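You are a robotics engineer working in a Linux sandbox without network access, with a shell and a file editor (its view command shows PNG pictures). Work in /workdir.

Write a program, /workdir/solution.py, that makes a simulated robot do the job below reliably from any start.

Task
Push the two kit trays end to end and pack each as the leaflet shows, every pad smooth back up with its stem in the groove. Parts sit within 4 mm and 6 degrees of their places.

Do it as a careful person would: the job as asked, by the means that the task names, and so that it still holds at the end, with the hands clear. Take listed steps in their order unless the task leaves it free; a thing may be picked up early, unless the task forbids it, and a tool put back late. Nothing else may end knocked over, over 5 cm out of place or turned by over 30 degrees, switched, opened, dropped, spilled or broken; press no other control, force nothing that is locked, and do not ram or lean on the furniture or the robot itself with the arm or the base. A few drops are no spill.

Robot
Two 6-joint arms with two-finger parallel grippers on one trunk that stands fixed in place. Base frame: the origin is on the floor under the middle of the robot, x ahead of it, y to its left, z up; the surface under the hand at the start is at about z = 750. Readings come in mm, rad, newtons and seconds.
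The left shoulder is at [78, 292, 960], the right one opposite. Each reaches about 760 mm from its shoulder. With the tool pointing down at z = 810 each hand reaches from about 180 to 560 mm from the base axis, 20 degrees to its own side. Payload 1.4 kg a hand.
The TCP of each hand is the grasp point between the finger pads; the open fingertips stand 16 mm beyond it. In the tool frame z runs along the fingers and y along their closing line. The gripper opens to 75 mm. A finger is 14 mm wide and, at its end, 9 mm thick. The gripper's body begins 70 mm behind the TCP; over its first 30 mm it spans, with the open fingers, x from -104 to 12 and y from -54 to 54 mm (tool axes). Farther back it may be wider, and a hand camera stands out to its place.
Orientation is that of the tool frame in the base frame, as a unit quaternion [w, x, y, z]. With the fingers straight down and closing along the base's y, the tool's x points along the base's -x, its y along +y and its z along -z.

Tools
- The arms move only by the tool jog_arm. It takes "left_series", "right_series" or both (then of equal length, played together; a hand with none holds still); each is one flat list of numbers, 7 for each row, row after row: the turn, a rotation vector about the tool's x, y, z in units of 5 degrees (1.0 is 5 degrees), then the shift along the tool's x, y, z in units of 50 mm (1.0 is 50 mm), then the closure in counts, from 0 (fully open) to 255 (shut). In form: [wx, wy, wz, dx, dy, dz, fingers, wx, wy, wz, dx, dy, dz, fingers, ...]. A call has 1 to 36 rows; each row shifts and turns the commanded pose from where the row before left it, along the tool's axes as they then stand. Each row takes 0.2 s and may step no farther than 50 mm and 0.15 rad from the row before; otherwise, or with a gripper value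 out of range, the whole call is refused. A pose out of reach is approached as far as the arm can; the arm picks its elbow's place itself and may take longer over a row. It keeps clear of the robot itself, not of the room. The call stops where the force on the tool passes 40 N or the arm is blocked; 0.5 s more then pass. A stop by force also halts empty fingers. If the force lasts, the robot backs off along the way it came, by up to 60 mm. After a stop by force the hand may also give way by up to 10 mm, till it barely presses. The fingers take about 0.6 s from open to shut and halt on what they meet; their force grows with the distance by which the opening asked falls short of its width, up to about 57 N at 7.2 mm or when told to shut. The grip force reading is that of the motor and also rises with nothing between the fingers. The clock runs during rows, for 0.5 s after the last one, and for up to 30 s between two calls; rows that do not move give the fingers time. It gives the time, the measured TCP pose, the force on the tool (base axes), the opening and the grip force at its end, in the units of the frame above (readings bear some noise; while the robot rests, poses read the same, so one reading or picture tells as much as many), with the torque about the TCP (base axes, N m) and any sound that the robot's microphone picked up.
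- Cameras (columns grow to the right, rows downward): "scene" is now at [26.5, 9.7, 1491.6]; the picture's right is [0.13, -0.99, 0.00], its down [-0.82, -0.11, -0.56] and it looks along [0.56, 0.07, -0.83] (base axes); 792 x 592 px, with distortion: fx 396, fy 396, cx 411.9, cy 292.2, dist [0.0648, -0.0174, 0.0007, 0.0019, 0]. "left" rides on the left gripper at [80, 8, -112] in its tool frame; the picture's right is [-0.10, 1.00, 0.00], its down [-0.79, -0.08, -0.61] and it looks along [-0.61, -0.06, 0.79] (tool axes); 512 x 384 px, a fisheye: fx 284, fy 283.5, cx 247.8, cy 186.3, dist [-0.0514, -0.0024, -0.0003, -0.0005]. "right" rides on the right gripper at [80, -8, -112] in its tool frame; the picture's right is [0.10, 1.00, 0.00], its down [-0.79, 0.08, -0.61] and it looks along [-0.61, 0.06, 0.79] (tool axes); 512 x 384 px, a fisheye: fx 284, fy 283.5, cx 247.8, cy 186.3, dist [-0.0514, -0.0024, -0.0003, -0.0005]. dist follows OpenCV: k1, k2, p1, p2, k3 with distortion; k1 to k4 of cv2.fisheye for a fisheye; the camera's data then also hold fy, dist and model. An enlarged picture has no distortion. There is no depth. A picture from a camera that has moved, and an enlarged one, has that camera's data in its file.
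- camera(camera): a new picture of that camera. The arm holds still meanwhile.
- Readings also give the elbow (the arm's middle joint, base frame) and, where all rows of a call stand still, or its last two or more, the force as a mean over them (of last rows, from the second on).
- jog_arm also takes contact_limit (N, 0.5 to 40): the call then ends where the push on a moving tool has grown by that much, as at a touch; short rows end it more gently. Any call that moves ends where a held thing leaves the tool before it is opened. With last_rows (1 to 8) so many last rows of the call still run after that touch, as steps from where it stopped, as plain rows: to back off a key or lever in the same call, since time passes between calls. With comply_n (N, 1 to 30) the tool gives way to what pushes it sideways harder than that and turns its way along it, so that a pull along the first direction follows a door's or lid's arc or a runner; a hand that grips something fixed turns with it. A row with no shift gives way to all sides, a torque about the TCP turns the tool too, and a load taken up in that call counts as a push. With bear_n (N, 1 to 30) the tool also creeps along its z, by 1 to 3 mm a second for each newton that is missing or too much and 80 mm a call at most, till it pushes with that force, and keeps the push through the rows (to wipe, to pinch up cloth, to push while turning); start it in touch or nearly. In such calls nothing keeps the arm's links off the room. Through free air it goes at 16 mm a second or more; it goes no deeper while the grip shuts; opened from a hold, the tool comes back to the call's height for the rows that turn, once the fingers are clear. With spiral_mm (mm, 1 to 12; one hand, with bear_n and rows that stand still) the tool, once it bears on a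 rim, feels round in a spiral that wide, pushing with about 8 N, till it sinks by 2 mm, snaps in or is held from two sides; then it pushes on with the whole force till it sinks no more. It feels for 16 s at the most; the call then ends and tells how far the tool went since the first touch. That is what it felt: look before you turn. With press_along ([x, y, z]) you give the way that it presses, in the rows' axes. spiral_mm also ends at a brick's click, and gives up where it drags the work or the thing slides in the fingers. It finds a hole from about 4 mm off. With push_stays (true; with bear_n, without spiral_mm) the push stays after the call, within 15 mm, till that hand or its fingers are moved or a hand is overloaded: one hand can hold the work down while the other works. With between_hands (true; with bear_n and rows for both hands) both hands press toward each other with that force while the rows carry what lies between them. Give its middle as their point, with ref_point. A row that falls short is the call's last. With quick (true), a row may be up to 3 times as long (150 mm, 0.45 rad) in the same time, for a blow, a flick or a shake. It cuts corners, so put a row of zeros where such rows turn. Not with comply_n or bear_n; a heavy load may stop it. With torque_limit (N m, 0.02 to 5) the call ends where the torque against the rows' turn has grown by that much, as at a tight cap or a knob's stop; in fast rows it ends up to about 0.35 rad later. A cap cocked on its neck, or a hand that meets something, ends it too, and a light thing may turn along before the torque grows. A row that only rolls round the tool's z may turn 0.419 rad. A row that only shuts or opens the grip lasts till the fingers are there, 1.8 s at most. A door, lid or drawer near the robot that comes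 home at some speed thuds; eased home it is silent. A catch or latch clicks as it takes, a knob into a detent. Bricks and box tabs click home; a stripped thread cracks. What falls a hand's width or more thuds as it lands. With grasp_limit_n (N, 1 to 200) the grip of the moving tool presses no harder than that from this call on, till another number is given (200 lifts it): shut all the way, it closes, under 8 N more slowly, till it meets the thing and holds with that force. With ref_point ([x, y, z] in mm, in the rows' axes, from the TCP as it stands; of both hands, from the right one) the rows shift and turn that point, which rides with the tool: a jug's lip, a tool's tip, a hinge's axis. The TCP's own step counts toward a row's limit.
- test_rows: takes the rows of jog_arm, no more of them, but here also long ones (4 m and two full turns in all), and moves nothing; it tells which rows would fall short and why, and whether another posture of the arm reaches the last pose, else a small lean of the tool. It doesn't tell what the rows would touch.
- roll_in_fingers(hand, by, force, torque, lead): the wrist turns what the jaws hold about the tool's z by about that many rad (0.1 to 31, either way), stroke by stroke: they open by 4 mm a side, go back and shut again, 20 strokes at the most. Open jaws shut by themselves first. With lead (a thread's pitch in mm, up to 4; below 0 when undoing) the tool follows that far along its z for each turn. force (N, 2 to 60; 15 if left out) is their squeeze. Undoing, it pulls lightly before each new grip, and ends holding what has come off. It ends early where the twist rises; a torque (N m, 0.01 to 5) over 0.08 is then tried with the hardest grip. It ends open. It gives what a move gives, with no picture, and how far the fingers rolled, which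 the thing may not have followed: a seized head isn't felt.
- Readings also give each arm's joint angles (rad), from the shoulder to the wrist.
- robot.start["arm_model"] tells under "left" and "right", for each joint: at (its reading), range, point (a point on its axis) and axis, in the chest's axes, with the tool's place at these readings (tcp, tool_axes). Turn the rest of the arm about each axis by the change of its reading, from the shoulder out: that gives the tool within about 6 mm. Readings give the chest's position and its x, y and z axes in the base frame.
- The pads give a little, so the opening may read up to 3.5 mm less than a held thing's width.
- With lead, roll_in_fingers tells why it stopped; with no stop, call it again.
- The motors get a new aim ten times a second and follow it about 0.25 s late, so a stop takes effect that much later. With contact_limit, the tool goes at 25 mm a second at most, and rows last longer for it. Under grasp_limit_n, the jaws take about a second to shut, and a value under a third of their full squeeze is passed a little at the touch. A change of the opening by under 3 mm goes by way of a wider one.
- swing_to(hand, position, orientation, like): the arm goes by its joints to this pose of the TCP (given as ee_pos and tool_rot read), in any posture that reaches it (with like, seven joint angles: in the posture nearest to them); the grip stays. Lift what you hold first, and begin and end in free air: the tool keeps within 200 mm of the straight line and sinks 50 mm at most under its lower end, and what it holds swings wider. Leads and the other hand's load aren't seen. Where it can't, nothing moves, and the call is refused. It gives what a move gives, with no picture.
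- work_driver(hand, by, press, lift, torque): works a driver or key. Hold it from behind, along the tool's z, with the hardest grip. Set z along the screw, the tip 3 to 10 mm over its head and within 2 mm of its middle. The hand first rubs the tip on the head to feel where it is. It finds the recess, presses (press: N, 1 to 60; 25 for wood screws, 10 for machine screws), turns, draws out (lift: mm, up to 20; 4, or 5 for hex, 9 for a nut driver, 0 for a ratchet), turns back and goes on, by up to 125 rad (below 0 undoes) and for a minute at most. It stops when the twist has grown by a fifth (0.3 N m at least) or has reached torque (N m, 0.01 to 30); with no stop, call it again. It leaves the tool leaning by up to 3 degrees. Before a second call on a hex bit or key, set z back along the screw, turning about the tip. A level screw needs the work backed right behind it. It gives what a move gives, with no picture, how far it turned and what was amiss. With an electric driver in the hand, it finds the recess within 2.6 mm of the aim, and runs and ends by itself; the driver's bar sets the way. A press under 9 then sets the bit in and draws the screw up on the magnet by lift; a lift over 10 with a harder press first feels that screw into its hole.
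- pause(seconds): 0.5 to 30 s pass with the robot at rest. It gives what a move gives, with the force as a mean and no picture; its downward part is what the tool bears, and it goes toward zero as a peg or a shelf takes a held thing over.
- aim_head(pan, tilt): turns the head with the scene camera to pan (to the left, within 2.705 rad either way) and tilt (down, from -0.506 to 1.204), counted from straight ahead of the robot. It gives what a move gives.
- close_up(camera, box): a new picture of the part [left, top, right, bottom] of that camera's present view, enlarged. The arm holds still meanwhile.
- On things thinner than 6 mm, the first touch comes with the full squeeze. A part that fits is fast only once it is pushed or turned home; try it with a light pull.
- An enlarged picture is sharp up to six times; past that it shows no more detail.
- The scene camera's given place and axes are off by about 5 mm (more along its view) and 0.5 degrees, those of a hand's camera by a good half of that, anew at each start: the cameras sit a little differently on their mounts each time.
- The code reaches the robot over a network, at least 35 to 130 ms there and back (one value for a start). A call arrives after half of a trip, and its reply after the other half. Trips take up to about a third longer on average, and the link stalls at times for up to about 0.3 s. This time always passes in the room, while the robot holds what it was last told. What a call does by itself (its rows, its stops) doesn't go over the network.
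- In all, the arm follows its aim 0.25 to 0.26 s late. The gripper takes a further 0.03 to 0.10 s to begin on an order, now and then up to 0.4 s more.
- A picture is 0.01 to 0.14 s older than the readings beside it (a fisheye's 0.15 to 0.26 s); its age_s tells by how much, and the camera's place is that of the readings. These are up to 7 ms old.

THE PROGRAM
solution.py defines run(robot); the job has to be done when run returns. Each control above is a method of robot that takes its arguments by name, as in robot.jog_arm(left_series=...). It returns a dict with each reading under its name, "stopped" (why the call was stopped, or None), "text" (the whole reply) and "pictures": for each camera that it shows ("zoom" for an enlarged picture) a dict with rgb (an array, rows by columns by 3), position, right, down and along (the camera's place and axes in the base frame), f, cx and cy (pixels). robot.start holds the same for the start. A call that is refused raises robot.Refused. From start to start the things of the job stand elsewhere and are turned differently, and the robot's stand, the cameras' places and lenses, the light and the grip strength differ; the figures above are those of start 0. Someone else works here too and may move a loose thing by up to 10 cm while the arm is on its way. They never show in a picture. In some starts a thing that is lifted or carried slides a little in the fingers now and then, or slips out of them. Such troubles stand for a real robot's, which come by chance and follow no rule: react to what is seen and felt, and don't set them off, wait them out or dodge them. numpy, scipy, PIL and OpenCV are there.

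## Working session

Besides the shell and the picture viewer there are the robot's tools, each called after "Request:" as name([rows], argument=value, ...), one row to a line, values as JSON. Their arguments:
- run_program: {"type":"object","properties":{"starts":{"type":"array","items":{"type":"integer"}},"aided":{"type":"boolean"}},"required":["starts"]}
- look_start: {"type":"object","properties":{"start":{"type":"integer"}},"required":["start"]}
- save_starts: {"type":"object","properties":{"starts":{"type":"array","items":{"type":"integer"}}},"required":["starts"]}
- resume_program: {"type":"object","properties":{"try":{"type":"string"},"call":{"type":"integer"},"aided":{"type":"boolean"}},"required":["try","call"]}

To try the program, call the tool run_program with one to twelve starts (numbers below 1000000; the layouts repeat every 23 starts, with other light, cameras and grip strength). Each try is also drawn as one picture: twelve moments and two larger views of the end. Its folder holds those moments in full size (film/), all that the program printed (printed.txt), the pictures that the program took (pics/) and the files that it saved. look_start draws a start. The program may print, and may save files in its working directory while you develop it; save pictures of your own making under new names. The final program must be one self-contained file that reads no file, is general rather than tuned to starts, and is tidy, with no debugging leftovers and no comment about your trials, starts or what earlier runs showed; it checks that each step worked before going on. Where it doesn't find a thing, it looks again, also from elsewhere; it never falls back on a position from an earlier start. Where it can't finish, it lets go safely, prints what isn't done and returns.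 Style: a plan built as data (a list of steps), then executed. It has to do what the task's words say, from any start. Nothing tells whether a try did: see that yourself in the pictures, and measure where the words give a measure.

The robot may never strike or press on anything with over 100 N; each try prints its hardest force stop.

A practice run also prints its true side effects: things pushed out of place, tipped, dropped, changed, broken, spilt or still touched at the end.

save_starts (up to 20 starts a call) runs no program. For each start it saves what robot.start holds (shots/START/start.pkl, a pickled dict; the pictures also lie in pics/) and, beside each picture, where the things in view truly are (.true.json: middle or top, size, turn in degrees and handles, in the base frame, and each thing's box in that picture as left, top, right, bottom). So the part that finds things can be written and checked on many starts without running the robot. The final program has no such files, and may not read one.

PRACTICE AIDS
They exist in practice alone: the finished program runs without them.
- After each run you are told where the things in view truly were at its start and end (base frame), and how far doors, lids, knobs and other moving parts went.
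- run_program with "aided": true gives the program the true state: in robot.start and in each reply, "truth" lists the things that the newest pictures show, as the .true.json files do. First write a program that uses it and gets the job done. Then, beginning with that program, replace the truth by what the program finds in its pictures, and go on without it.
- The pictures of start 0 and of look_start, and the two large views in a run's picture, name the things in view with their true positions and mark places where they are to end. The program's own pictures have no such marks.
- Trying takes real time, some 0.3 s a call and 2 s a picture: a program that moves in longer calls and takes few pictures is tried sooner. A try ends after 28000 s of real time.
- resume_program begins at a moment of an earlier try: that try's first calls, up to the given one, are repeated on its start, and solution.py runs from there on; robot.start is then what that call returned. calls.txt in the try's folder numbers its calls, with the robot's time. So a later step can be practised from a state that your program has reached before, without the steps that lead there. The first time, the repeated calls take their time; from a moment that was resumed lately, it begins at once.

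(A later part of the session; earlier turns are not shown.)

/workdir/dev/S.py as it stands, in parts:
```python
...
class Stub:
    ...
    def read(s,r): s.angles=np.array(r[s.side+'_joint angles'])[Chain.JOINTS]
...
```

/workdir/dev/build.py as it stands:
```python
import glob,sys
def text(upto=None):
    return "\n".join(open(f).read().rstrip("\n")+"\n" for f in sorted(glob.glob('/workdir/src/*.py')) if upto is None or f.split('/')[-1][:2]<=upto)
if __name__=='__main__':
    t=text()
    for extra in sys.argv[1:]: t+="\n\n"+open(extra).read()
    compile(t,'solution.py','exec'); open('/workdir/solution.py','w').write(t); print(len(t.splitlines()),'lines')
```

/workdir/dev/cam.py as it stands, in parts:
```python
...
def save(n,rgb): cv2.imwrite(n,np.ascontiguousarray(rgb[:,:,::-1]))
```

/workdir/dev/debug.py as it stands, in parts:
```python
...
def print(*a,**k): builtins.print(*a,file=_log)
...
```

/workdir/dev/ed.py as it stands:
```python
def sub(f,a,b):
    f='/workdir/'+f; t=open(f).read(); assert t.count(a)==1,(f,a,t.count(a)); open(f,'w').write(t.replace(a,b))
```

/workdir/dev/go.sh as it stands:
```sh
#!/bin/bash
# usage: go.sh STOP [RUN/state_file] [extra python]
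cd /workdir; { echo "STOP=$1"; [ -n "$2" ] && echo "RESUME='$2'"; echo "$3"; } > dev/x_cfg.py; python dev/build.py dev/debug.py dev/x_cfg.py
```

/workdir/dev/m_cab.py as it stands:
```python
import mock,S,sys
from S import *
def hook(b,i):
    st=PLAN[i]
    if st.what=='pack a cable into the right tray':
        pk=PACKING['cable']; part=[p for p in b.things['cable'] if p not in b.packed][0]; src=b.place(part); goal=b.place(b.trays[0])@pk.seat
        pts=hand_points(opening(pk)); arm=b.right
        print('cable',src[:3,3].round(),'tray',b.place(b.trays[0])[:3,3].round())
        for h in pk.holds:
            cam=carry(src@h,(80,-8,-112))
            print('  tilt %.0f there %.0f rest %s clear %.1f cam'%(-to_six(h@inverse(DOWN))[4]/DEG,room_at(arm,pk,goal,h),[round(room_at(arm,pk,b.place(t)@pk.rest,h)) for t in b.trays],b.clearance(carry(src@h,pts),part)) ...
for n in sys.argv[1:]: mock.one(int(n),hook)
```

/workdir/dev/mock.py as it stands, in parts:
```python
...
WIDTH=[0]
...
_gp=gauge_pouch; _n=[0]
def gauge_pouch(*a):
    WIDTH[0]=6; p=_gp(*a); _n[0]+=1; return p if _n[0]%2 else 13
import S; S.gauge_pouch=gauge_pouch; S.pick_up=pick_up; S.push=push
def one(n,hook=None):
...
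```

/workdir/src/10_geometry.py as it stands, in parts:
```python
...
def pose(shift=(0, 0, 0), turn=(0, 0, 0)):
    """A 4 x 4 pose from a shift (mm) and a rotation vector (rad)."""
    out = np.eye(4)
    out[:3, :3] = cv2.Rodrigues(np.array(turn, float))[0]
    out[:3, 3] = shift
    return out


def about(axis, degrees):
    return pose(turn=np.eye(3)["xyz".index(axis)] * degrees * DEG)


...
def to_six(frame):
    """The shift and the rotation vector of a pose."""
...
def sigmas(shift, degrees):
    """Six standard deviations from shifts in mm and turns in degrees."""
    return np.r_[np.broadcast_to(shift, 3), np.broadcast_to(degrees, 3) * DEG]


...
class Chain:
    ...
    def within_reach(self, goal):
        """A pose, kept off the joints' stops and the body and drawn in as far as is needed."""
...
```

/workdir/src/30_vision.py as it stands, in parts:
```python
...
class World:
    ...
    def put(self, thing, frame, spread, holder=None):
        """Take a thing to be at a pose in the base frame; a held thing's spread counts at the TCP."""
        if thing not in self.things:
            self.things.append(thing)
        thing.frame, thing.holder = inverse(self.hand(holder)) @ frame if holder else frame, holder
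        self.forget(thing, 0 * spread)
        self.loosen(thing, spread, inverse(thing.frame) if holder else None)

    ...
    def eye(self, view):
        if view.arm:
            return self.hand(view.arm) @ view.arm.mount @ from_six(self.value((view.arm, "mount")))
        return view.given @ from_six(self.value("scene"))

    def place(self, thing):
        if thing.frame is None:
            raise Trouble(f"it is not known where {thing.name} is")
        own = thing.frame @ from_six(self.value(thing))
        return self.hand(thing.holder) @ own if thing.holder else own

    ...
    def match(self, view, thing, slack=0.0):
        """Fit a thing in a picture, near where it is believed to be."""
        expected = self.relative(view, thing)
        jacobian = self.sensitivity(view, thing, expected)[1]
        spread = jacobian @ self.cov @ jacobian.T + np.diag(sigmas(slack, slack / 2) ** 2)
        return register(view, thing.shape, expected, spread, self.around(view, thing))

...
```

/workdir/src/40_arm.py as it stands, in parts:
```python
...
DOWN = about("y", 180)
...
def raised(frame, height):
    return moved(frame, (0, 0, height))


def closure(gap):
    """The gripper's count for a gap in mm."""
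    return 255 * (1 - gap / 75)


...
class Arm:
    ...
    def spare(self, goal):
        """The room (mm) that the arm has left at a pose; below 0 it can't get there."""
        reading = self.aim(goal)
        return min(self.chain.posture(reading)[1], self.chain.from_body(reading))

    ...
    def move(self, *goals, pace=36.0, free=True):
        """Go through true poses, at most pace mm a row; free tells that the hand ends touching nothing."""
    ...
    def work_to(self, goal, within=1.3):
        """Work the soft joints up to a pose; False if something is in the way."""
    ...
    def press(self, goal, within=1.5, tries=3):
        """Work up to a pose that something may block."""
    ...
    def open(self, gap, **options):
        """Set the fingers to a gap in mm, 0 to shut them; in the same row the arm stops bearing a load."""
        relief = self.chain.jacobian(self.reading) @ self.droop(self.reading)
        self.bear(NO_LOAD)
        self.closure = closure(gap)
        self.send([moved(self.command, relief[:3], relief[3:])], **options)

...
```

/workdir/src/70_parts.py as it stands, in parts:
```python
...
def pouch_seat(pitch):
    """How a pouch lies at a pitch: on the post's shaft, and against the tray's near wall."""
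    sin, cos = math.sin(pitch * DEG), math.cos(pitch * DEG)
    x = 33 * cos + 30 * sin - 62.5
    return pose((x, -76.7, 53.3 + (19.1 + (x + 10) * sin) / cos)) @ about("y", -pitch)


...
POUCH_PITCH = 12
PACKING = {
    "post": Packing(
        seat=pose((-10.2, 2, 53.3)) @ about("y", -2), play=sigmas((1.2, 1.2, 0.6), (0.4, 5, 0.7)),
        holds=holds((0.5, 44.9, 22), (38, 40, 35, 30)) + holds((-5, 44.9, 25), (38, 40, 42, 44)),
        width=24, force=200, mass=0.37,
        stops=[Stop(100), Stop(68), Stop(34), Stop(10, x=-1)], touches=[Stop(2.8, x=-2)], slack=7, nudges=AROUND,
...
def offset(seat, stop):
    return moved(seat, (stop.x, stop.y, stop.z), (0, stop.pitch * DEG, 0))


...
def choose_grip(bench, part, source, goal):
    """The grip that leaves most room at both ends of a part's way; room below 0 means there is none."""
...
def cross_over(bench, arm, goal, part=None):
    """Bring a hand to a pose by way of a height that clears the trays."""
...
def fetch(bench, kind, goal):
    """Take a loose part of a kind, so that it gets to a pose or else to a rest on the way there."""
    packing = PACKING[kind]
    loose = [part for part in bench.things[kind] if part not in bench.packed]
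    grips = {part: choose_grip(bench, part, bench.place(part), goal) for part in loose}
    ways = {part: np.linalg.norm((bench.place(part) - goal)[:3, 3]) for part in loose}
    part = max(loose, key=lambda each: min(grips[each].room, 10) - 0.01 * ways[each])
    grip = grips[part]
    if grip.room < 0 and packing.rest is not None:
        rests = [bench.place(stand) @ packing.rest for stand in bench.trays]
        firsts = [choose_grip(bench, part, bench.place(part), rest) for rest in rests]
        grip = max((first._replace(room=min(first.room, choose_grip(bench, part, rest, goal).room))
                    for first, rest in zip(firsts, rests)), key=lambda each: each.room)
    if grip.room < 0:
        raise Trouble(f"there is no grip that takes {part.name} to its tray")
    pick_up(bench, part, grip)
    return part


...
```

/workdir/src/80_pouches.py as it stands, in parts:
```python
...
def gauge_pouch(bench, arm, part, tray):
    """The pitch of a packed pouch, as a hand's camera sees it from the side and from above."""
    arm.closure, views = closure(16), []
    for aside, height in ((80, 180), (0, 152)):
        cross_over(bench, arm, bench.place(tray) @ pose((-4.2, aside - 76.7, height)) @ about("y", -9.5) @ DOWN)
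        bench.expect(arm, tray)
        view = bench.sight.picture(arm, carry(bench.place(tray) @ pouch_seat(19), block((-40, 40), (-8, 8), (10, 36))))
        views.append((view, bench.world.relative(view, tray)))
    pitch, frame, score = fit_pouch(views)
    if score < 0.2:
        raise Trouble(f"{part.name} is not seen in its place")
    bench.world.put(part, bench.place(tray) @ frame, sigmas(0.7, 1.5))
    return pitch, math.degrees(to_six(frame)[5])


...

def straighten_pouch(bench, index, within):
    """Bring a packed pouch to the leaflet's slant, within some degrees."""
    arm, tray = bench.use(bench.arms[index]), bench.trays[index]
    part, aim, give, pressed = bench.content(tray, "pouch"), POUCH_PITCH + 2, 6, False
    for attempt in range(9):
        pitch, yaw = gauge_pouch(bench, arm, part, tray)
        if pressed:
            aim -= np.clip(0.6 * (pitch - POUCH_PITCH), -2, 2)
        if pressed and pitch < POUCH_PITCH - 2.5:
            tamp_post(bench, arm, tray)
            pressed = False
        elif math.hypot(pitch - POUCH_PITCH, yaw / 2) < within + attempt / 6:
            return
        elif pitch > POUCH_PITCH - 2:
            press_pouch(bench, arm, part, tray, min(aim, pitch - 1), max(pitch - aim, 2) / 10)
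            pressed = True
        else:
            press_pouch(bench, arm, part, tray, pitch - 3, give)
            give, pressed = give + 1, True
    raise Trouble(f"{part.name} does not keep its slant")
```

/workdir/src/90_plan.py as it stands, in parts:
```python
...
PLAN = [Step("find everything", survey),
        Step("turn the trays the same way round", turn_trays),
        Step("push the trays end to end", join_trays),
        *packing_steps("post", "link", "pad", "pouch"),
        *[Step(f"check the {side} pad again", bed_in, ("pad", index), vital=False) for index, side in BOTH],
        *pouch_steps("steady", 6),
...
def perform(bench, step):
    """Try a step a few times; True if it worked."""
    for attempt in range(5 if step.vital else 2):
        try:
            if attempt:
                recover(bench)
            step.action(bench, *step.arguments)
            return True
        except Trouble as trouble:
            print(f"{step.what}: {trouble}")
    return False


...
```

```bash
cd /workdir; sed -n 40,100p src/20_shapes.py | cut -c1-160; python - <<'EOF'
from PIL import Image
d='runs/084_start103/pics/'
im=Image.new('RGB',(1600,600))
for i,n in enumerate(['743_zoom','746_zoom']):
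    p=Image.open(d+n+'.png').convert('RGB'); p.thumbnail((530,600)); im.paste(p,(i*530,0))
p=Image.open(d+'745_right.png').convert('RGB'); im.paste(p,(1070,0))
im.save('/tmp/m.png')
EOF
```

```text
class Shape:
    """tone: its colour; step: the spacing of outline points; rough: how far (mm) the real outline
    strays; share and length: how much of the outline must be found; drawn: how many of the
    solids give an outline; marks: solids of the opposite tone; walls: what hides other things,
    where not the solids themselves; telltale: points that have its tone only if it is the right
    way round."""

    def __init__(self, solids, tone, step=2.0, rough=0.15, share=0.5, length=60, drawn=None, marks=(), walls=None,
                 telltale=None):
        self.plain, solids = len(solids), [*solids, *marks]
        self.solids, self.tone, self.step, self.rough = solids, tone, step, rough
        self.share, self.length, self.drawn, self.telltale = share, length, drawn, telltale
        self.planes = [planes_of(solid) for solid in solids]
        self.blockers = [planes_of(solid) for solid in walls] if walls else self.planes
        self.points, self.bulk = np.vstack(solids), np.vstack(walls or solids)
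        self.middle = (self.points.min(0) + self.points.max(0)) / 2


TRAY = Shape(
    [slab(73.5, 117.5, 10.5, [(97, 0), (100, 0), (101.5, 0.4), (102.6, 1.5), (103, 3)])], "pulp",
    step=4.0, rough=0.25, share=0.65, length=160,
    walls=[block((-73, 73), (107, 117), (97, 103)), block((-73, 73), (-117, -106), (97, 103)),
           block((-73, -63), (-117, 117), (97, 103)), block((64, 73), (-117, 117), (97, 103)),
           block((-66, 66), (106, 109), (30, 100)), block((-66, 66), (-108, -105), (0, 100)),
           block((-66, -63), (-108, 108), (30, 100)), block((-66, -33), (-66, 28), (30, 93)),
           block((-66, -39), (-66, -35), (93, 101)), block((-66, -39), (-21, 28), (93, 101)),
           block((-66, -33), (70, 85), (30, 100)), block((12, 34), (-4, 28), (30, 96)),
           block((12, 34), (-80, -44), (30, 96)), block((12, 66), (-80, 28), (30, 69)),
           block((34, 66), (17, 30), (30, 100)), block((57, 66), (-80, -14), (30, 94)),
           block((34, 66), (28, 71), (30, 87)), block((12, 66), (69, 107), (30, 60))],
    telltale=np.vstack([block(np.r_[-58:-38:4], np.r_[-60:-38:4, -16:22:4], [100]),
                        block(np.r_[17:32:4], np.r_[-72:-48:4], [95])]))
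POST = Shape([axle([(-99.5, 38.6), (-97.3, 43.8), (-94.5, 46), (-89, 43.8), (-86.9, 38.6)]),
              axle([(-90, 19.1), (97, 19.1), (99.5, 18)]),
              np.vstack([axle([(32.9, 40), (56.8, 40)]) + (-0.3, 0, 1.1), prism([(37, 43.1)], (32.9, 56.8))]),
              peg((54.1, 44.9), 10.9, 34.9, 42.9), block((33, 54.1), (34, 55.8), (34.9, 40.9))],
             "dark", step=3.0, rough=0.3)
LINK = Shape([block((-8.7, 8.7), (-37.5, 40), (0, 14.2)), peg((0, 44.3), 10.7, 0, 16), peg((0, -45.3), 9.3, 0, 14)],
             "steel", rough=0.3, share=0.7)
PAD = Shape([slab(50.9, 43, 11.5, [(0, 1.7), (1.7, 0), (6.4, 0), (7.9, 1.5)]),
             block((-63, -49), (-4.2, 4.2), (1, 7.4))],
            "dark", step=3.0, share=0.65, telltale=block(np.r_[-61:-54:2], (-2, 0, 2), [7]))
CABLE = Shape(
    [sheet([(-41.5, -4.1), (-41.3, 5.7), (-27.7, 12.9), (-21.5, 13.7), (2, 6), (2, -2.4), (-20.4, -9.1), (-29.6, -9.3),
            (-37.7, -6.8)], (-1.5, 9)),
     sheet([(2, 6.8), (24.2, 13.2), (34.6, 11.5), (41.5, 8.5), (45.2, 3.7), (44.5, -2.6), (34.6, -8.1), (24.9, -9.1),
            (2, -3)], (-1.5, 8)),
     carry(flat(15, 0, 0, -8.4), block((-1.4, 20.5), (-7.2, 7.1), (7, 16.3))),
     block((-35.6, -20), (-1.5, 6.8), (7, 15.2))],
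    "dark", rough=0.4, share=0.5, length=50,
    marks=[carry(flat(15, 0, 0, -8.4), block((20.5, 32), (-5.3, 4.8), (11.8, 16.1))),
           block((-41.9, -35.6), (-1, 5.7), (14, 15.3)),
           sheet([(0.1, 4.2), (2.6, 4.7), (3.5, -1.6), (2.7, -6), (-0.2, -6), (-1.4, 1.3)], (9.5, 11)),
           sheet([(3.7, -2), (-3.7, -12.4), (-5.2, -11.6), (0.6, 1.5)], (11.8, 13.2))])
CREST = [(-28.2, 1, 0), (-23, 1.5, -1.4), (-19.5, 0.8, -2.7), (-14.7, 2.1, -0.9), (-9.3, 2.8, -0.4), (-4.7, 1, -2.2),
         (-2.7, 1.6, -1.8), (0, 1.4, -1.4), (3.8, 1.1, -2.2), (10.3, 2.5, -1.4), (15.3, 1.1, -2.4),
         (19.6, 2.6, -1.7), (24.1, 1, -2), (28, 1.6, 0.8)]
CREST_HEIGHT = 28.2
POUCH = Shape([sheet([(x, y) for x, *ys in pair for y in ys], (CREST_HEIGHT, CREST_HEIGHT + 0.2))
               for pair in zip(CREST, CREST[1:])],
              "grey", step=1.0, rough=0.3, share=0.5, length=40, walls=[block((-33, 33), (-2.5, 2.5), (0, 29))])
```

View /tmp/m.png

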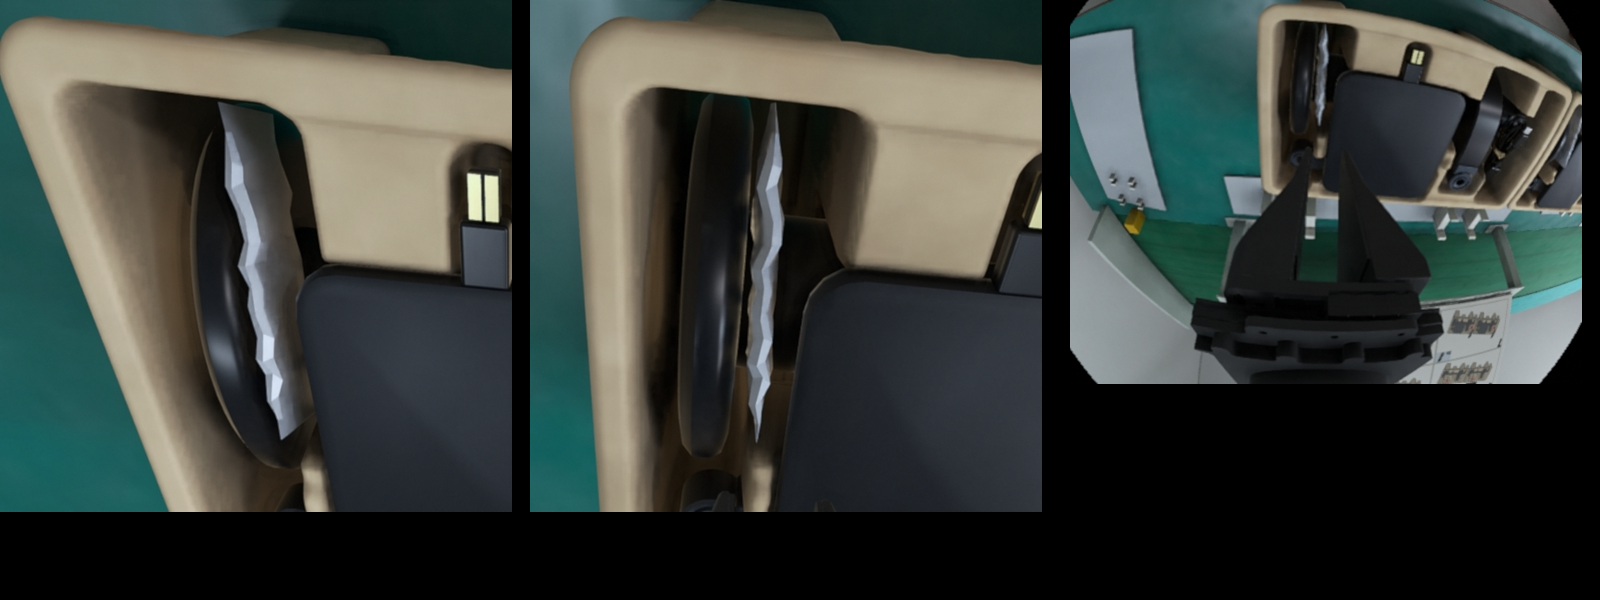

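```bash
cd /workdir; grep -n "GAUGE" -B3 -A3 dev/debug.py | cut -c1-260 | head -40; python - <<'EOF'
import glob,re,numpy as np
R=[]
for run in ('077','078','079','080','081','082'):
  for f in glob.glob(f'runs/{run}_*/log.txt'):
    last=None
    for l in open(f):
        if l.startswith('== '): last=None
        m=re.match(r' GAUGE (\w) (\S+),(\S+),(\S+) p(\S+) y(\S+) l(\S+) s\S+ ?true (\S+),(\S+),(\S+) p(\S+) y(\S+)',l)
        if m:
            g=[float(x) for x in m.groups()[1:]]
            if last: R.append((last[1],last[7],g[7]-last[7],last[10],g[10],last[9],g[9],int(run)))
            last=g
R=np.array(R); print(len(R))
for y in range(-6,4):
    s=R[R[:,0]==y]
    if len(s): print('gauge y',y,'n',len(s),'true %.1f dy %.2f sd %.1f yaw before %.1f after %.1f dpitch %.1f'%(s[:,1].mean(),s[:,2].mean(),s[:,2].std(),s[:,3].mean(),s[:,4].mean(),(s[:,6]-s[:,5]).mean()))
print(R[R[:,0]<=-4].astype(int).tolist())
EOF
```

```text
253-    return 'true %.0f,%.0f,%.0f p%.0f y%.0f l%d'%(*(c-(-27.3,-76.7,84.5)),p,wrapped(t['yaw']-k['yaw']-90),t['tilt']-90)
254-def gauge_pouch(b,arm,part,tray):
255-    try: o=_gp(b,arm,part,tray); p=o[0]
256:    except Trouble: print(' GAUGE fail %.2f'%_last.get('score',0),_ptrue(b,tray)); raise
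257-    rel=inverse(b.place(tray))@b.place(part); s=six(rel)
258:    print(' GAUGE %s %.0f,%.0f,%.0f p%.1f y%.0f l%.0f'%(arm.side[0],*(carry(rel,(0,0,15))-(-27.3,-76.7,84.5)),p,s[5],s[3]),'s%.2f'%_last['score'],_ptrue(b,tray)); return o
259-_coax=coax
260-def coax(arm,spot,drag=(0,0)):
261-    h=_coax(arm,spot,drag); b=_B[0]; t=min(b.trays,key=lambda t:np.linalg.norm(b.place(t)[:3,3]-spot))
219
gauge y -4 n 10 true -3.1 dy 0.40 sd 0.5 yaw before -0.9 after 0.8 dpitch -11.2
gauge y -3 n 19 true -2.0 dy 0.37 sd 0.9 yaw before -0.6 after 0.4 dpitch -6.1
gauge y -2 n 49 true -1.3 dy 0.12 sd 0.5 yaw before -0.3 after 0.4 dpitch -6.1
gauge y -1 n 57 true -0.1 dy -0.07 sd 0.5 yaw before 0.1 after 0.2 dpitch -6.7
gauge y 0 n 48 true 0.4 dy -0.04 sd 0.5 yaw before 0.3 after 0.6 dpitch -7.5
gauge y 1 n 23 true 1.9 dy 0.00 sd 0.4 yaw before -0.1 after -0.5 dpitch -7.4
gauge y 2 n 10 true 2.4 dy -0.20 sd 0.7 yaw before -0.8 after -0.1 dpitch 1.7
gauge y 3 n 3 true 2.0 dy -0.33 sd 0.5 yaw before -0.3 after -0.7 dpitch -14.3
[[-4, -3, 1, -2, 0, 24, 9, 77], [-4, -3, 0, -5, 0, 21, 12, 79], [-4, -3, 0, 0, 1, 25, 10, 79], [-4, -3, 0, 1, 1, 10, 12, 79], [-4, -3, 1, 0, 1, 23, 10, 81], [-4, -4, 1, 0, 2, 20, 10, 81], [-4, -3, 0, 2, 1, 10, 13, 81], [-4, -2, 0, -5, -1, 24, 4, 81], [-4, -4, 0, 0, 3, 34, 13, 81], [-4, -3, 1, 0, 0, 25, 11, 81]]
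```

```bash
cd /workdir; sed -n 243,253p dev/debug.py | cut -c1-260; python - <<'EOF'
import glob,re,numpy as np
R=[]
for run in ('079','080','081','082'):
  for f in glob.glob(f'runs/{run}_*/log.txt'):
    for l in open(f):
        m=re.match(r' GAUGE (\w) (\S+),(\S+),(\S+) p(\S+) y(\S+) l(\S+) s\S+ ?true (\S+),(\S+),(\S+) p(\S+) y(\S+)',l)
        if m: R.append([float(x) for x in m.groups()[1:]])
R=np.array(R)
for lo in range(4,28,3):
    s=R[(R[:,3]>=lo)&(R[:,3]<lo+3)]
    if len(s): print('gauge p',lo,lo+3,'n',len(s),'true p %.1f sd %.1f x %.1f sd %.1f z %.1f sd %.1f'%(s[:,9].mean(),s[:,9].std(),s[:,6].mean(),s[:,6].std(),s[:,8].mean(),s[:,8].std()), 'zmin',s[:,8].min())
s=R[(R[:,7]<=-3)&(R[:,3]<16)]; print(s[:,[3,9,6,7,8,10]].tolist())
EOF
```

```text
    return o
def _ptrue(b,tray):
    r=_rb[0]
    if not r.truth: return ''
    r.camera(camera='scene'); T=r.truth; tp=b.place(tray)
    k=min([t for t in T if t['name']=='kit tray'],key=lambda t:np.linalg.norm(np.subtract(t['centre'],tp[:3,3])))
    ps=[(carry(inverse(_tframe(k)),t['centre']),t) for t in T if 'pouch' in t['name']]
    ps=[p for p in ps if abs(p[0][1])<118 and abs(p[0][0])<80]
    if not ps: return 'hidden'
    c,t=ps[0]; e=t['foot_top_z'][1]-t['foot_top_z'][0]; p=math.degrees(math.asin(min(e/72.5,1))-math.atan2(30,66))
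    return 'true %.0f,%.0f,%.0f p%.0f y%.0f l%d'%(*(c-(-27.3,-76.7,84.5)),p,wrapped(t['yaw']-k['yaw']-90),t['tilt']-90)
gauge p 4 7 n 31 true p 7.2 sd 2.0 x -0.9 sd 0.7 z 2.1 sd 0.4 zmin 2.0
gauge p 7 10 n 63 true p 10.3 sd 1.5 x -0.2 sd 0.7 z 2.0 sd 0.0 zmin 2.0
gauge p 10 13 n 136 true p 12.6 sd 1.4 x 0.2 sd 0.7 z 1.9 sd 0.4 zmin 0.0
gauge p 13 16 n 62 true p 15.2 sd 1.3 x 0.6 sd 0.7 z 1.5 sd 0.9 zmin 0.0
gauge p 16 19 n 38 true p 18.3 sd 1.4 x 0.7 sd 0.7 z 1.1 sd 1.0 zmin 0.0
gauge p 19 22 n 28 true p 21.5 sd 2.1 x 1.0 sd 0.5 z 1.1 sd 1.0 zmin 0.0
gauge p 22 25 n 18 true p 24.7 sd 1.4 x 1.1 sd 0.7 z 1.0 sd 1.0 zmin 0.0
gauge p 25 28 n 6 true p 26.5 sd 1.3 x 1.0 sd 0.6 z 0.3 sd 0.7 zmin -0.0
[[11.9, 11.0, 1.0, -3.0, 2.0, 0.0], [9.2, 11.0, 1.0, -3.0, 2.0, 0.0], [4.8, 4.0, -0.0, -3.0, 4.0, 2.0], [13.0, 14.0, 1.0, -3.0, 2.0, 0.0], [3.3, 12.0, 0.0, -3.0, 2.0, 0.0], [12.7, 14.0, 1.0, -3.0, 2.0, 0.0], [9.5, 10.0, 0.0, -3.0, 2.0, 1.0], [10.6, 12.0, 0.0, -3.0, 2.0, 1.0], [12.0, 12.0, 0.0, -3.0, 2.0, 1.0], [13.2, 13.0, 0.0, -3.0, 2.0, 0.0], [8.2, 10.0, -1.0, -3.0, 2.0, 2.0], [11.7, 13.0, 0.0, -3.0, 2.0, 1.0], [11.4, 13.0, 0.0, -3.0, 2.0, 1.0], [11.4, 13.0, 0.0, -3.0, 2.0, 1.0], [14.4, 15.0, 1.0, -3.0, 2.0, -1.0], [9.8, 10.0, -0.0, -3.0, 2.0, 0.0], [8.7, 10.0, -0.0, -3.0, 2.0, 0.0], [9.7, 11.0, -1.0, -3.0, 2.0, 2.0], [12.1, 13.0, -0.0, -4.0, 2.0, 3.0], [11.0, 13.0, -0.0, -4.0, 2.0, 3.0], [15.4, 16.0, -1.0, -3.0, 2.0, 0.0], [11.9, 13.0, -1.0, -3.0, 2.0, 0.0], [11.3, 13.0, -1.0, -3.0, 2.0, 0.0], [11.9, 13.0, -1.0, -3.0, 2.0, 0.0], [12.2, 14.0, -0.0, -3.0, 2.0, -1.0]]
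```

```bash
cd /workdir; for r in 059_start18 059_start3 063_start11 063_start19 063_start22 072_start26 077_start41 077_start42 079_start53 081_start73 082_start85; do python dev/sum.py $r | cut -c1-330; done
```

```text
18 n10 pos 2,-3,0 y-1 e95 long 10:193 13:321
     3 was stopped (stopped in row 2 (left hand): the h; 10 pouch 1 does not go down into its place; 13 was stopped (stopped in row 11 (right hand): the
3 n10 pos 2,-4,0 y0 e95|pou 1,-1,0 y0 e52|cab 1,-4,0 y4 e35|pou -20,0,-50 y-6 e66 long 2:98 15:214 16:110
     13 was stopped (stopped in row 4 (right hand): the ; 16 pouch 2 is not where it was; 16 can't reach there; 17 pouch 1 is not where it was x2
11 n10 pad -1,11,6 y0 e19|lin -2,3,0 y0 e16 long 15:94 16:137
     14 was stopped (stopped in row 4 (right hand): the ; 14 cable 2 is not where it was; 16 pouch 2 does not keep its slant
19 n10 pos 2,-4,0 y0 e95|lin 0,4,0 y0 e17|pou -1,-1,-2 y11 e48|cab -8,-111,35 y1 e17|cab 0,-2,1 y6 e35 long 2:88 13:91
     13 was stopped (stopped in row 4 (left hand): the h; 13 can't reach there x4
22 n0  long 5:93
     2 did not get to its place; 5 was stopped (stopped in row 10 (left hand): the ; 5 can't reach there x4; 7 pad 2 does not go down into its place
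26 n6  long
     3 was stopped (stopped in row 11 (left hand): the ; 9 pouch 2 does not go down into its place x5
41 n10 cab 2,-3,0 y2 e34|pad 0,3,4 y0 e15 long 13:104
     13 was stopped (stopped in row 1 (left hand): the h; 13 cable 1 is not properly between the fingers (15 
42 n0  long
     3 was stopped (stopped in row 10 (left hand): the ; 3 tray 1 is not where it was x2; 3 post 1 does not go down into its place x2
53 n10 pad 2,1,3 y0 e16 long 5:101
     6 was stopped (stopped in row 5 (right hand): the ; 10 was stopped (stopped in row 4 (right hand): the ; 10 pouch 1 is not where it was x3
73 n10 cab -2,-4,5 y4 e44 long 2:99
     13 was stopped (stopped in row 9 (right hand): the 
85 n10  long
     4 was stopped (stopped in row 4 (right hand): the ; 13 cable 1 is not where it was
```

```bash
cd /workdir; cp -r src src_bak_7; grep -n "^def \|^class \|^STOP\|^RETRY" dev/debug.py | cut -c1-110; grep -n "^def run" -A48 dev/debug.py | cut -c1-200
```

```text
6:def print(*a,**k): builtins.print(*a,file=_log)
7:def say(*a): print(*a); builtins.print(*a)
9:def six(f): return np.round(to_six(f)/sigmas(1,1),1).tolist()
10:def _draw(view,items,fits):
17:def _picture(self,arm,points):
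21:def _m(self,view,thing,slack=0.0):
23:def _save(view): cv2.imwrite(f'v{view.n:03d}.jpg',_draw(view,None,view.fits)[:,:,::-1],[cv2.IMWRITE_JPEG_QU
24:def _o(self,view,thing):
32:def _a(self,thing,frame,*a):
37:def _true(kind,t):
39:def _f(self,things,*a,**k):
60:def calib(world):
65:class _Robot:
85:def _watch(r,k):
100:def _names(): return {id(v):k for k,v in _G.items() if isinstance(v,(type,Shape))}
101:def _dump(bench,name):
109:def _load(path):
121:def perform(bench,step):
137:def run(robot):
141:def _run2(robot):
154:def _tframe(k): return flat(*k['centre'][:2],750,k['yaw']+90)
155:def _cmp(bench,part,tray,tag='belief'):
160:def _report(r):
171:def line_up(bench,part,tray):
175:def push(bench,tray,goal,spot):
179:def _p(self,goal,**k):
182:def _s(self,goal,*a,**k):
188:def _t(self,arm,thing):
194:def _once(bench,step):
199:def pick_up(bench,part,grip):
202:def put_down(bench,part,tray,packing):
207:def _op(self,gap,**k):
213:def pack(bench,kind,index):
220:def let_go(b,p,frame,spread,*a):
226:def misfit(b,arm,p,t):
229:def _tr(b,kind,tray):
240:def fit_pouch(views):
244:def _ptrue(b,tray):
254:def gauge_pouch(b,arm,part,tray):
260:def coax(arm,spot,drag=(0,0)):
137:def run(robot):
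138-    import traceback
139-    try: _run2(robot)
140-    except Exception as e: print(traceback.format_exc()); say('CRASH',repr(e)[:100])
141-def _run2(robot):
142-    r=_rb[0]=_Robot(robot)
143-    if RESUME:
144-        _,i,n=RESUME.split('/')[-1][:-4].split('_'); r.n=int(n); b=_B[0]=_load('/workdir/runs/'+RESUME)
145-        for s in PLAN[int(i):]:
146-            if not perform(b,s): print('not done',s.what); break
147-        try: b.use(None)
148-        except Trouble as e: print(e)
149-    else: _run(r)
150-    _report(r)
151-    say(f'== end call {r.n} t {r.t:.0f} real {time.time()-_T0:.0f}')
152-_B=[None]
153-_MID={'post':(7.5,0,1),'link':(0,0,8),'pad':(-11,0,4),'pouch':(0,0,15),'cable':(-.5,.8,7)}
154-def _tframe(k): return flat(*k['centre'][:2],750,k['yaw']+90)
155-def _cmp(bench,part,tray,tag='belief'):
156-    T=_rb[0].truth; c=carry(bench.place(part),_MID[part.kind.name]); tp=bench.place(tray)
157-    near=lambda name,p:min([t for t in T if name in t['name']],key=lambda t:np.linalg.norm(np.subtract(t['centre'],p)),default=None)
158-    t,k=near(part.kind.name+(' ' if part.kind.name in('link','cable') else ''),c),near('kit tray',tp[:3,3]+(0,0,50))
159-    if t and k: print(f'    {tag} {part.kind.name} true',carry(inverse(_tframe(k)),t['centre']),'belief err',carry(inverse(tp),c)-carry(inverse(_tframe(k)),t['centre']),'yaw',wrapped(t['yaw']-k['y
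160-def _report(r):
161-    if r.start.get('truth') is None and not r.truth: return
162-    r.camera(camera='scene'); T=r.truth; trays=[t for t in T if t['name']=='kit tray']; b=_B[0]
163-    for t in T:
164-        if t['name'].startswith('kit') and t not in trays and trays:
165-            k=min(trays,key=lambda k:np.hypot(*np.subtract(k['centre'],t['centre'])[:2])); p=carry(inverse(_tframe(k)),t['centre'])
166-            if abs(p[0])<75 and abs(p[1])<120: print(' TRUE',t['name'][4:],'tray',k['centre'][1],p,'yaw',wrapped(t['yaw']-k['yaw']-90),'tilt',t['tilt'],'z',np.subtract(t['foot_top_z'],750))
167-    if ZOOM and b:
168-        for n,t in zip('RL',b.trays):
169-            if t.frame is not None: cv2.imwrite(f'end_{n}.jpg',_pic(b.sight,None,carry(b.place(t),TRAY.points)).rgb[:,:,::-1])
170-_lu=line_up
171-def line_up(bench,part,tray):
172-    try: return _lu(bench,part,tray)
173-    finally: _cmp(bench,part,tray)
174-_push=push
175-def push(bench,tray,goal,spot):
176-    print(f' push {tray.name} at {spot.point[:2]} way {spot.way[:2]} need {shortfall(spot,bench.place(tray),goal):.1f} from {six(bench.place(tray))}')
177-    _push(bench,tray,goal,spot); print(f'  -> left {shortfall(spot,bench.place(tray),goal):.1f} at {six(bench.place(tray))}')
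178-_settle=Arm.work_to; _press=Arm.press
179-def _p(self,goal,**k):
180-    n=_rb[0].n; _press(self,goal,**k); print(f'  press {self.side[0]} x{_rb[0].n-n} {np.round(difference(self.hand,goal)/sigmas(1,1),1).tolist()} F {self.force}')
181-Arm.press=_p
182-def _s(self,goal,*a,**k):
183-    n=_rb[0].n
184-    try: return _settle(self,goal,*a,**k)
185-    finally: print(f'  settle {self.side[0]} x{_rb[0].n-n} {np.round(difference(self.hand,goal)/sigmas(1,1),1).tolist()}'+(f' bias {self.friction.mean[:,0]*1e3} F {self.force}' if VERB else ''))
```

```bash
cd /workdir; sed -n '1,8p;118,136p;197,228p' dev/debug.py | cut -c1-230; grep -n "def put\|def drop\|def loosen\|def shift" -A12 src/30_vision.py | cut -c1-140 | head -60
```

```text
# ---- development only
import pickle, time, json
np.set_printoptions(precision=1, suppress=True, linewidth=200)
import builtins
_log=open('log.txt','w',buffering=1); _moves=open('moves.txt','w',buffering=1)
def print(*a,**k): builtins.print(*a,file=_log)
def say(*a): print(*a); builtins.print(*a)
_count=[0]; _shown=[]; _T0=time.time()
        for t in ts: t.kind=KINDS[k]; t.__dict__.setdefault('failed_picks',[]); t.__dict__.setdefault('origin',None); t.__dict__.setdefault('fell_at',None); t.shape=KINDS[k].shape
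    return b
_perform=perform; _run=run; RESUME=None; STOP=99; RETRY=False; GOON=False; FIX=False; VERB=False; ZOOM=True
def perform(bench,step):
    i=PLAN.index(step) if step in PLAN else -1; r=_rb[0]
    _B[0]=bench
    if i==STOP: _dump(bench,f'state_{i}_{r.n}.pkl')
    if i>=STOP: return True
    _dump(bench,f'state_{i}_{r.n}.pkl'); print(f'== {i} {step.what} call {r.n} t {r.t:.0f} real {time.time()-_T0:.0f}',*(['ROW',np.array(six(inverse(beside(bench,bench.trays[0]))@bench.place(bench.trays[0])))[[0,1,5]]] if i>2 else
    ok=_perform(bench,step) if RETRY else _once(bench,step)
    if not ok: say('FAILED',step.what)
    if not ok and GOON and i>2 and step.action is not pack: return True
    if not ok and GOON and i>2:
        ps=[p for p in bench.things[step.arguments[0]] if p not in bench.packed]
        for p in sorted(ps,key=lambda p:(not p.holder,p.frame is not None))[:1]:
            if p.holder: p.holder.bear(NO_LOAD); p.holder.open(75)
            bench.world.drop(p); bench.packed[p]=None
        return True
    return ok
        print('TROUBLE',e); return False
_pick=pick_up; _put=put_down; _open=Arm.open; _pack=pack
def pick_up(bench,part,grip):
    print(f' pick {part.name} {grip.arm.side} room {grip.room:.0f} at {six(bench.place(part))} grip {six(grip.pick@inverse(DOWN))}')
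    _pick(bench,part,grip); a=grip.arm; print('  lifted gap',a.gap,'F',a.force,'lead',a.lead()*1e3,'bias',a.friction.mean[:,0]*1e3,'band',a.friction.mean[:,1]*1e3)
def put_down(bench,part,tray,packing):
    _cur[:]=bench,part,tray,packing.seat
    try: _put(bench,part,tray,packing)
    finally: _cur[:]=[]
_cur=[]
def _op(self,gap,**k):
    if _cur: b,p,t,s=_cur
    h=self.hand; _open(self,gap,**k)
    if _cur and _rb[0].truth: _rb[0].camera(camera='scene'); _cmp(b,p,t,'after')
    pass; print(f'  open {gap:.0f}: gap {self.gap} force {_rb[0].last[self.side+"_grasp_force"]} hand moved',np.round(difference(self.hand,h)/sigmas(1,1),1).tolist())
Arm.open=_op
def pack(bench,kind,index):
    _pack(bench,kind,index)
    for p,t in bench.packed.items():
        if p.kind.name==kind and t is bench.trays[index]: print(' PACKED',p.name,'off',six(inverse(bench.place(t)@PACKING[kind].seat)@bench.place(p)),'tray',six(bench.place(t))); _cmp(bench,p,t,'packed')
PLAN[:]=[s._replace(action=pack) if s.action is _pack else s for s in PLAN]

_lg=let_go
def let_go(b,p,frame,spread,*a):
    t=min(b.trays,key=lambda t:np.linalg.norm((b.place(t)-b.place(p))[:3,3]))
    print('  release at',six(inverse(frame)@b.place(p)),'F',p.holder.force)
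    if _rb[0].truth: _rb[0].camera(camera='scene'); _cmp(b,p,t,'before')
    _lg(b,p,frame,spread,*a)
_mf=misfit
def misfit(b,arm,p,t):
    o=_mf(b,arm,p,t); print(' MISFIT %s %.2f'%(p.kind.name,o),six(inverse(b.place(t)@PACKING[p.kind.name].seat)@b.place(p)),_tr(b,p.kind.name,t)); return o
_GOAL={'post':(-2,2.3,55),'link':(44.7,-40.5,82),'pad':(3.7,-27.8,99),'pouch':(-27.3,-76.7,84.5),'cable':(16,88,77)}
267:    def loosen(self, key, spread, pivot=None):
268-        """Allow for an unknown move, along and about the axes of a pivot."""
269-        root = np.diag(spread)
270-        if pivot is not None:
271-            turn = pivot[:3, :3]
272-            root = np.block([[turn, np.cross(pivot[:3, 3], turn.T).T], [np.zeros((3, 3)), turn]]) @ root
273-        self.cov[np.ix_(self.blocks[key], self.blocks[key])] += root @ root.T
274-
275-    def fade(self, arm, travel):
276-        """An arm's play changes as it moves."""
277-        block, kept = self.blocks[arm, "play"], math.exp(-travel / 200)
278-        self.mean[block] *= kept
279-        self.cov[block] *= kept
--
283:    def put(self, thing, frame, spread, holder=None):
284-        """Take a thing to be at a pose in the base frame; a held thing's spread counts at the TCP."""
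285-        if thing not in self.things:
286-            self.things.append(thing)
287-        thing.frame, thing.holder = inverse(self.hand(holder)) @ frame if holder else frame, holder
288-        self.forget(thing, 0 * spread)
289-        self.loosen(thing, spread, inverse(thing.frame) if holder else None)
290-
291:    def shift(self, thing, frame, spread):
292-        """Take a loose thing to have moved to about this pose."""
293-        thing.frame = frame @ inverse(from_six(self.value(thing)))
294-        self.loosen(thing, spread)
295-
296:    def drop(self, thing):
297-        if thing in self.things:
298-            self.things.remove(thing)
299-        thing.frame, thing.holder = None, None
300-
301-    def value(self, key):
302-        return self.mean[self.blocks[key]]
303-
304-    def warp(self, arm, angles):
305-        """What turns a hand's reading into its true pose, at these joint readings."""
306-        bent = angles + self.value((arm, "joints")) + self.value((arm, "sag")) * arm.chain.weight(angles, arm.load)
307-        stand, play = self.value((arm, "stand")), self.value((arm, "play"))
308-        tool = arm.chain.forward(bent)
```

```bash
cd /workdir/dev; python - <<'EOF'
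from ed import sub
sub('src/80_pouches.py','''    """The pitch of a packed pouch, as a hand's camera sees it from the side and from above."""''',
'''    """A packed pouch's pitch, yaw and sideways offset, as a hand's camera sees it from the side and from above."""''')
sub('src/80_pouches.py','''    return pitch, math.degrees(to_six(frame)[5])
''','''    return pitch, math.degrees(to_six(frame)[5]), (frame - pouch_seat(pitch))[1, 3]
''')
sub('src/80_pouches.py','''def straighten_pouch(bench, index, within):
    """Bring a packed pouch to the leaflet's slant, within some degrees."""
''','''def reseat_pouch(bench, arm, part, tray):
    """Pinch a packed pouch's raised corner, and set the pouch down again in the middle of its pocket."""
    packing = PACKING["pouch"]
    frames = bench.place(part), offset(bench.place(tray) @ packing.seat, packing.touches[-1])
    hold = max(packing.holds, key=lambda each: min(9, *(arm.spare(frame @ each) for frame in frames)))
    start, end = (frame @ hold for frame in frames)
    arm.closure = closure(packing.width + 7.5)
    arm.move(arm.within_reach(raised(start, 16)))
    arm.work_to(raised(start, 9), 0.8)
    arm.press(raised(start, 0.5), within=1)
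    arm.open(0, grasp_limit_n=packing.force)
    if abs(arm.gap - packing.width + 1) < 4:
        arm.move(raised(arm.hand, 3), raised(end, 1), pace=4, free=False)
        arm.press(end, within=1)
    arm.open(max(arm.gap, packing.width) + 4.5)
    arm.move(arm.within_reach(raised(arm.hand, 22)), pace=10)


def straighten_pouch(bench, index, within):
    """Bring a packed pouch off the post's disc, and to the leaflet's slant within some degrees."""
''')
sub('src/80_pouches.py','''        pitch, yaw = gauge_pouch(bench, arm, part, tray)
        if pressed:
            aim -= np.clip(0.6 * (pitch - POUCH_PITCH), -2, 2)
        if pressed and pitch < POUCH_PITCH - 2.5:
''','''        pitch, yaw, aside = gauge_pouch(bench, arm, part, tray)
        if pressed:
            aim -= np.clip(0.6 * (pitch - POUCH_PITCH), -2, 2)
        if aside < -3.5 and attempt < 4 and POUCH_PITCH - 2.5 < pitch < 35:
            reseat_pouch(bench, arm, part, tray)
            pressed = False
        elif pressed and pitch < POUCH_PITCH - 2.5:
''')
sub('src/70_parts.py','''    if grip.room < 0 and packing.rest is not None:
        rests = [bench.place(stand) @ packing.rest for stand in bench.trays]
        firsts = [choose_grip(bench, part, bench.place(part), rest) for rest in rests]
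        grip = max((first._replace(room=min(first.room, choose_grip(bench, part, rest, goal).room))
                    for first, rest in zip(firsts, rests)), key=lambda each: each.room)
''','''    if grip.room < 7 * len(part.failed_picks) + 0.0 and packing.rest is not None:
        rests = [bench.place(stand) @ packing.rest for stand in bench.trays]
        firsts = [choose_grip(bench, part, bench.place(part), rest) for rest in rests]
        detours = [first._replace(room=min(first.room, choose_grip(bench, part, rest, goal).room))
                   for first, rest in zip(firsts, rests)]
        grip = max(grip, *detours, key=lambda each: each.room)
'''.replace(' + 0.0',''))
sub('src/90_plan.py','range(5 if step.vital else 2)','range(6 if step.vital else 2)')
EOF
cd ..; grep -n "failed_picks" src/*.py | cut -c1-160
```

```text
src/30_vision.py:236:        self.frame, self.holder, self.origin, self.fell_at, self.failed_picks = None, None, None, None, []
src/70_parts.py:112:                failures = sum(np.allclose(pick, failed, atol=0.1) for failed in part.failed_picks)
src/70_parts.py:144:    part.failed_picks.append(grip.pick)
src/70_parts.py:153:    part.failed_picks, part.origin = [], bench.place(part)
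src/70_parts.py:312:    if grip.room < 7 * len(part.failed_picks) and packing.rest is not None:
```

```bash
cd /workdir; python dev/build.py; cd dev; python - <<'EOF'
s=open('mock.py').read()
s=s.replace("WIDTH[0]=6; p=_gp(*a); _n[0]+=1; return p if _n[0]%2 else 13","b,arm,part,tray=a; WIDTH[0]=6; _n[0]+=1; k=_n[0]%3; p=(22,20,12)[k-1]; y=-4 if k==1 else 0\n    for aside,height in ((80,180),(0,152)): cross_over(b,arm,b.place(tray)@pose((-4.2,aside-76.7,height))@about('y',-9.5)@DOWN)\n    b.world.put(part,b.place(tray)@pouch_seat(p)@pose((0,y,0)),sigmas(1,1)); return p,0,y")
open('mock.py','w').write(s)
open('m_cab.py','w').write('''import mock,S,sys
from S import *
def hook(b,i):
    if PLAN[i].what=='pack a cable into the right tray':
        for p in b.things['cable']:
            if p not in b.packed: p.failed_picks=[np.eye(4)]*3
for n in sys.argv[1:]: mock.one(int(n),hook)
''')
EOF
(python m_cab.py 10 0 3 7 & python m_cab.py 16 20 5 12; wait) 2>&1 | cut -c1-330
```

```text
1935 lines
16 calls 428 rows 3369 p p p p p post:l23/38 post:r21/38 link:r10/31 link:r51/12 pad:l64/30 pad:l18/35 pouch:r9/20 pouch:r16/10 cable:r21/20 cable:l21/35 cable:r23/20
10 calls 428 rows 3375 p p p p p post:l23/38 post:r21/38 link:r4/31 link:r49/12 pad:l47/30 pad:l19/35 pouch:r9/20 pouch:r16/15 cable:r18/20 cable:l21/35 cable:r16/20
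20 calls 423 rows 3240 p p p p post:l23/38 post:r23/38 link:r10/20 link:r15/12 pad:l21/30 pad:l14/30 pouch:r23/10 pouch:r15/20 cable:r20/30 cable:l29/20 cable:r53/20
0 calls 441 rows 3469 p p p p p p p post:l17/38 post:l6/40 link:r7/27 link:r37/12 pad:l32/30 pad:l15/30 pouch:r16/20 pouch:r15/20 cable:r17/15 cable:l17/35 cable:r17/15
5 calls 429 rows 3249 p p p p p post:l22/30 post:r22/30 link:r11/8 link:r16/12 pad:l21/12 pad:l14/30 pouch:r28/-0 pouch:r12/20 cable:r24/20 cable:l29/20 cable:r93/20
3 calls 462 rows 3579 p p p p p p post:l23/38 post:r27/38 link:r13/8 link:r13/24 link:r32/12 pad:l42/30 pad:l16/45 pouch:r11/20 pouch:r15/20 cable:r18/30 cable:l29/20 cable:r39/20
12 calls 435 rows 3283 p p p p post:l22/30 post:r22/30 link:r14/-0 link:l28/12 link:r15/8 pad:l21/12 pad:l33/30 pouch:r27/-0 pouch:r17/5 cable:r18/20 cable:l29/20 cable:r88/20
7 calls 441 rows 3305 p p p p p post:l22/30 post:r22/30 link:r18/-0 link:r28/12 link:r14/12 pad:l21/12 pad:l15/30 pouch:r31/-0 pouch:r14/15 cable:r29/20 cable:l29/20 cable:r31/20
```

```bash
cd /workdir/dev; cat > m_cab.py <<'EOF'
import mock,S,sys
from S import *
def hook(b,i):
    if PLAN[i].what=='pack a cable into the right tray':
        for p in b.things['cable']:
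            if p not in b.packed: p.failed_picks=[choose_grip(b,p,b.place(p),b.place(b.trays[0])@PACKING['cable'].seat).pick]
for n in sys.argv[1:]: mock.one(int(n),hook)
EOF
(python m_cab.py 10 0 & python m_cab.py 16; wait) 2>&1 | sed 's/.*pouch:r[0-9]*.[0-9-]* //' | cut -c1-200
cat > x_seat.py <<'EOF'
_put2=put_down
def put_down(bench,part,tray,packing):
    if part.kind.name=='pouch': packing=packing._replace(stops=[s._replace(y=-2) for s in packing.stops],touches=[s._replace(y=-3.2) for s in packing.touches])
    _put2(bench,part,tray,packing)
_rs=reseat_pouch
def reseat_pouch(*a):
    print(' RESEAT'); _rs(*a)
_fetch=fetch; _done=[]
def fetch(b,kind,goal):
    loose=[p for p in b.things[kind] if p not in b.packed]
    if kind=='cable' and len(loose)==1 and not _done:
        _done.append(1); p=loose[0]; p.failed_picks=[choose_grip(b,p,b.place(p),goal).pick]*2
    return _fetch(b,kind,goal)
EOF
cd ..; dev/go.sh 99 "" "RETRY=True
$(cat dev/x_seat.py)"; python -c "import ast;ast.parse(open('solution.py').read())"
```

```text
cable:r21/20 cable:l21/35 cable:r13/30
cable:r18/20 cable:l21/35 cable:r23/15 cable:r23/25
cable:r17/15 cable:l17/35 cable:r23/15
2218 lines
```

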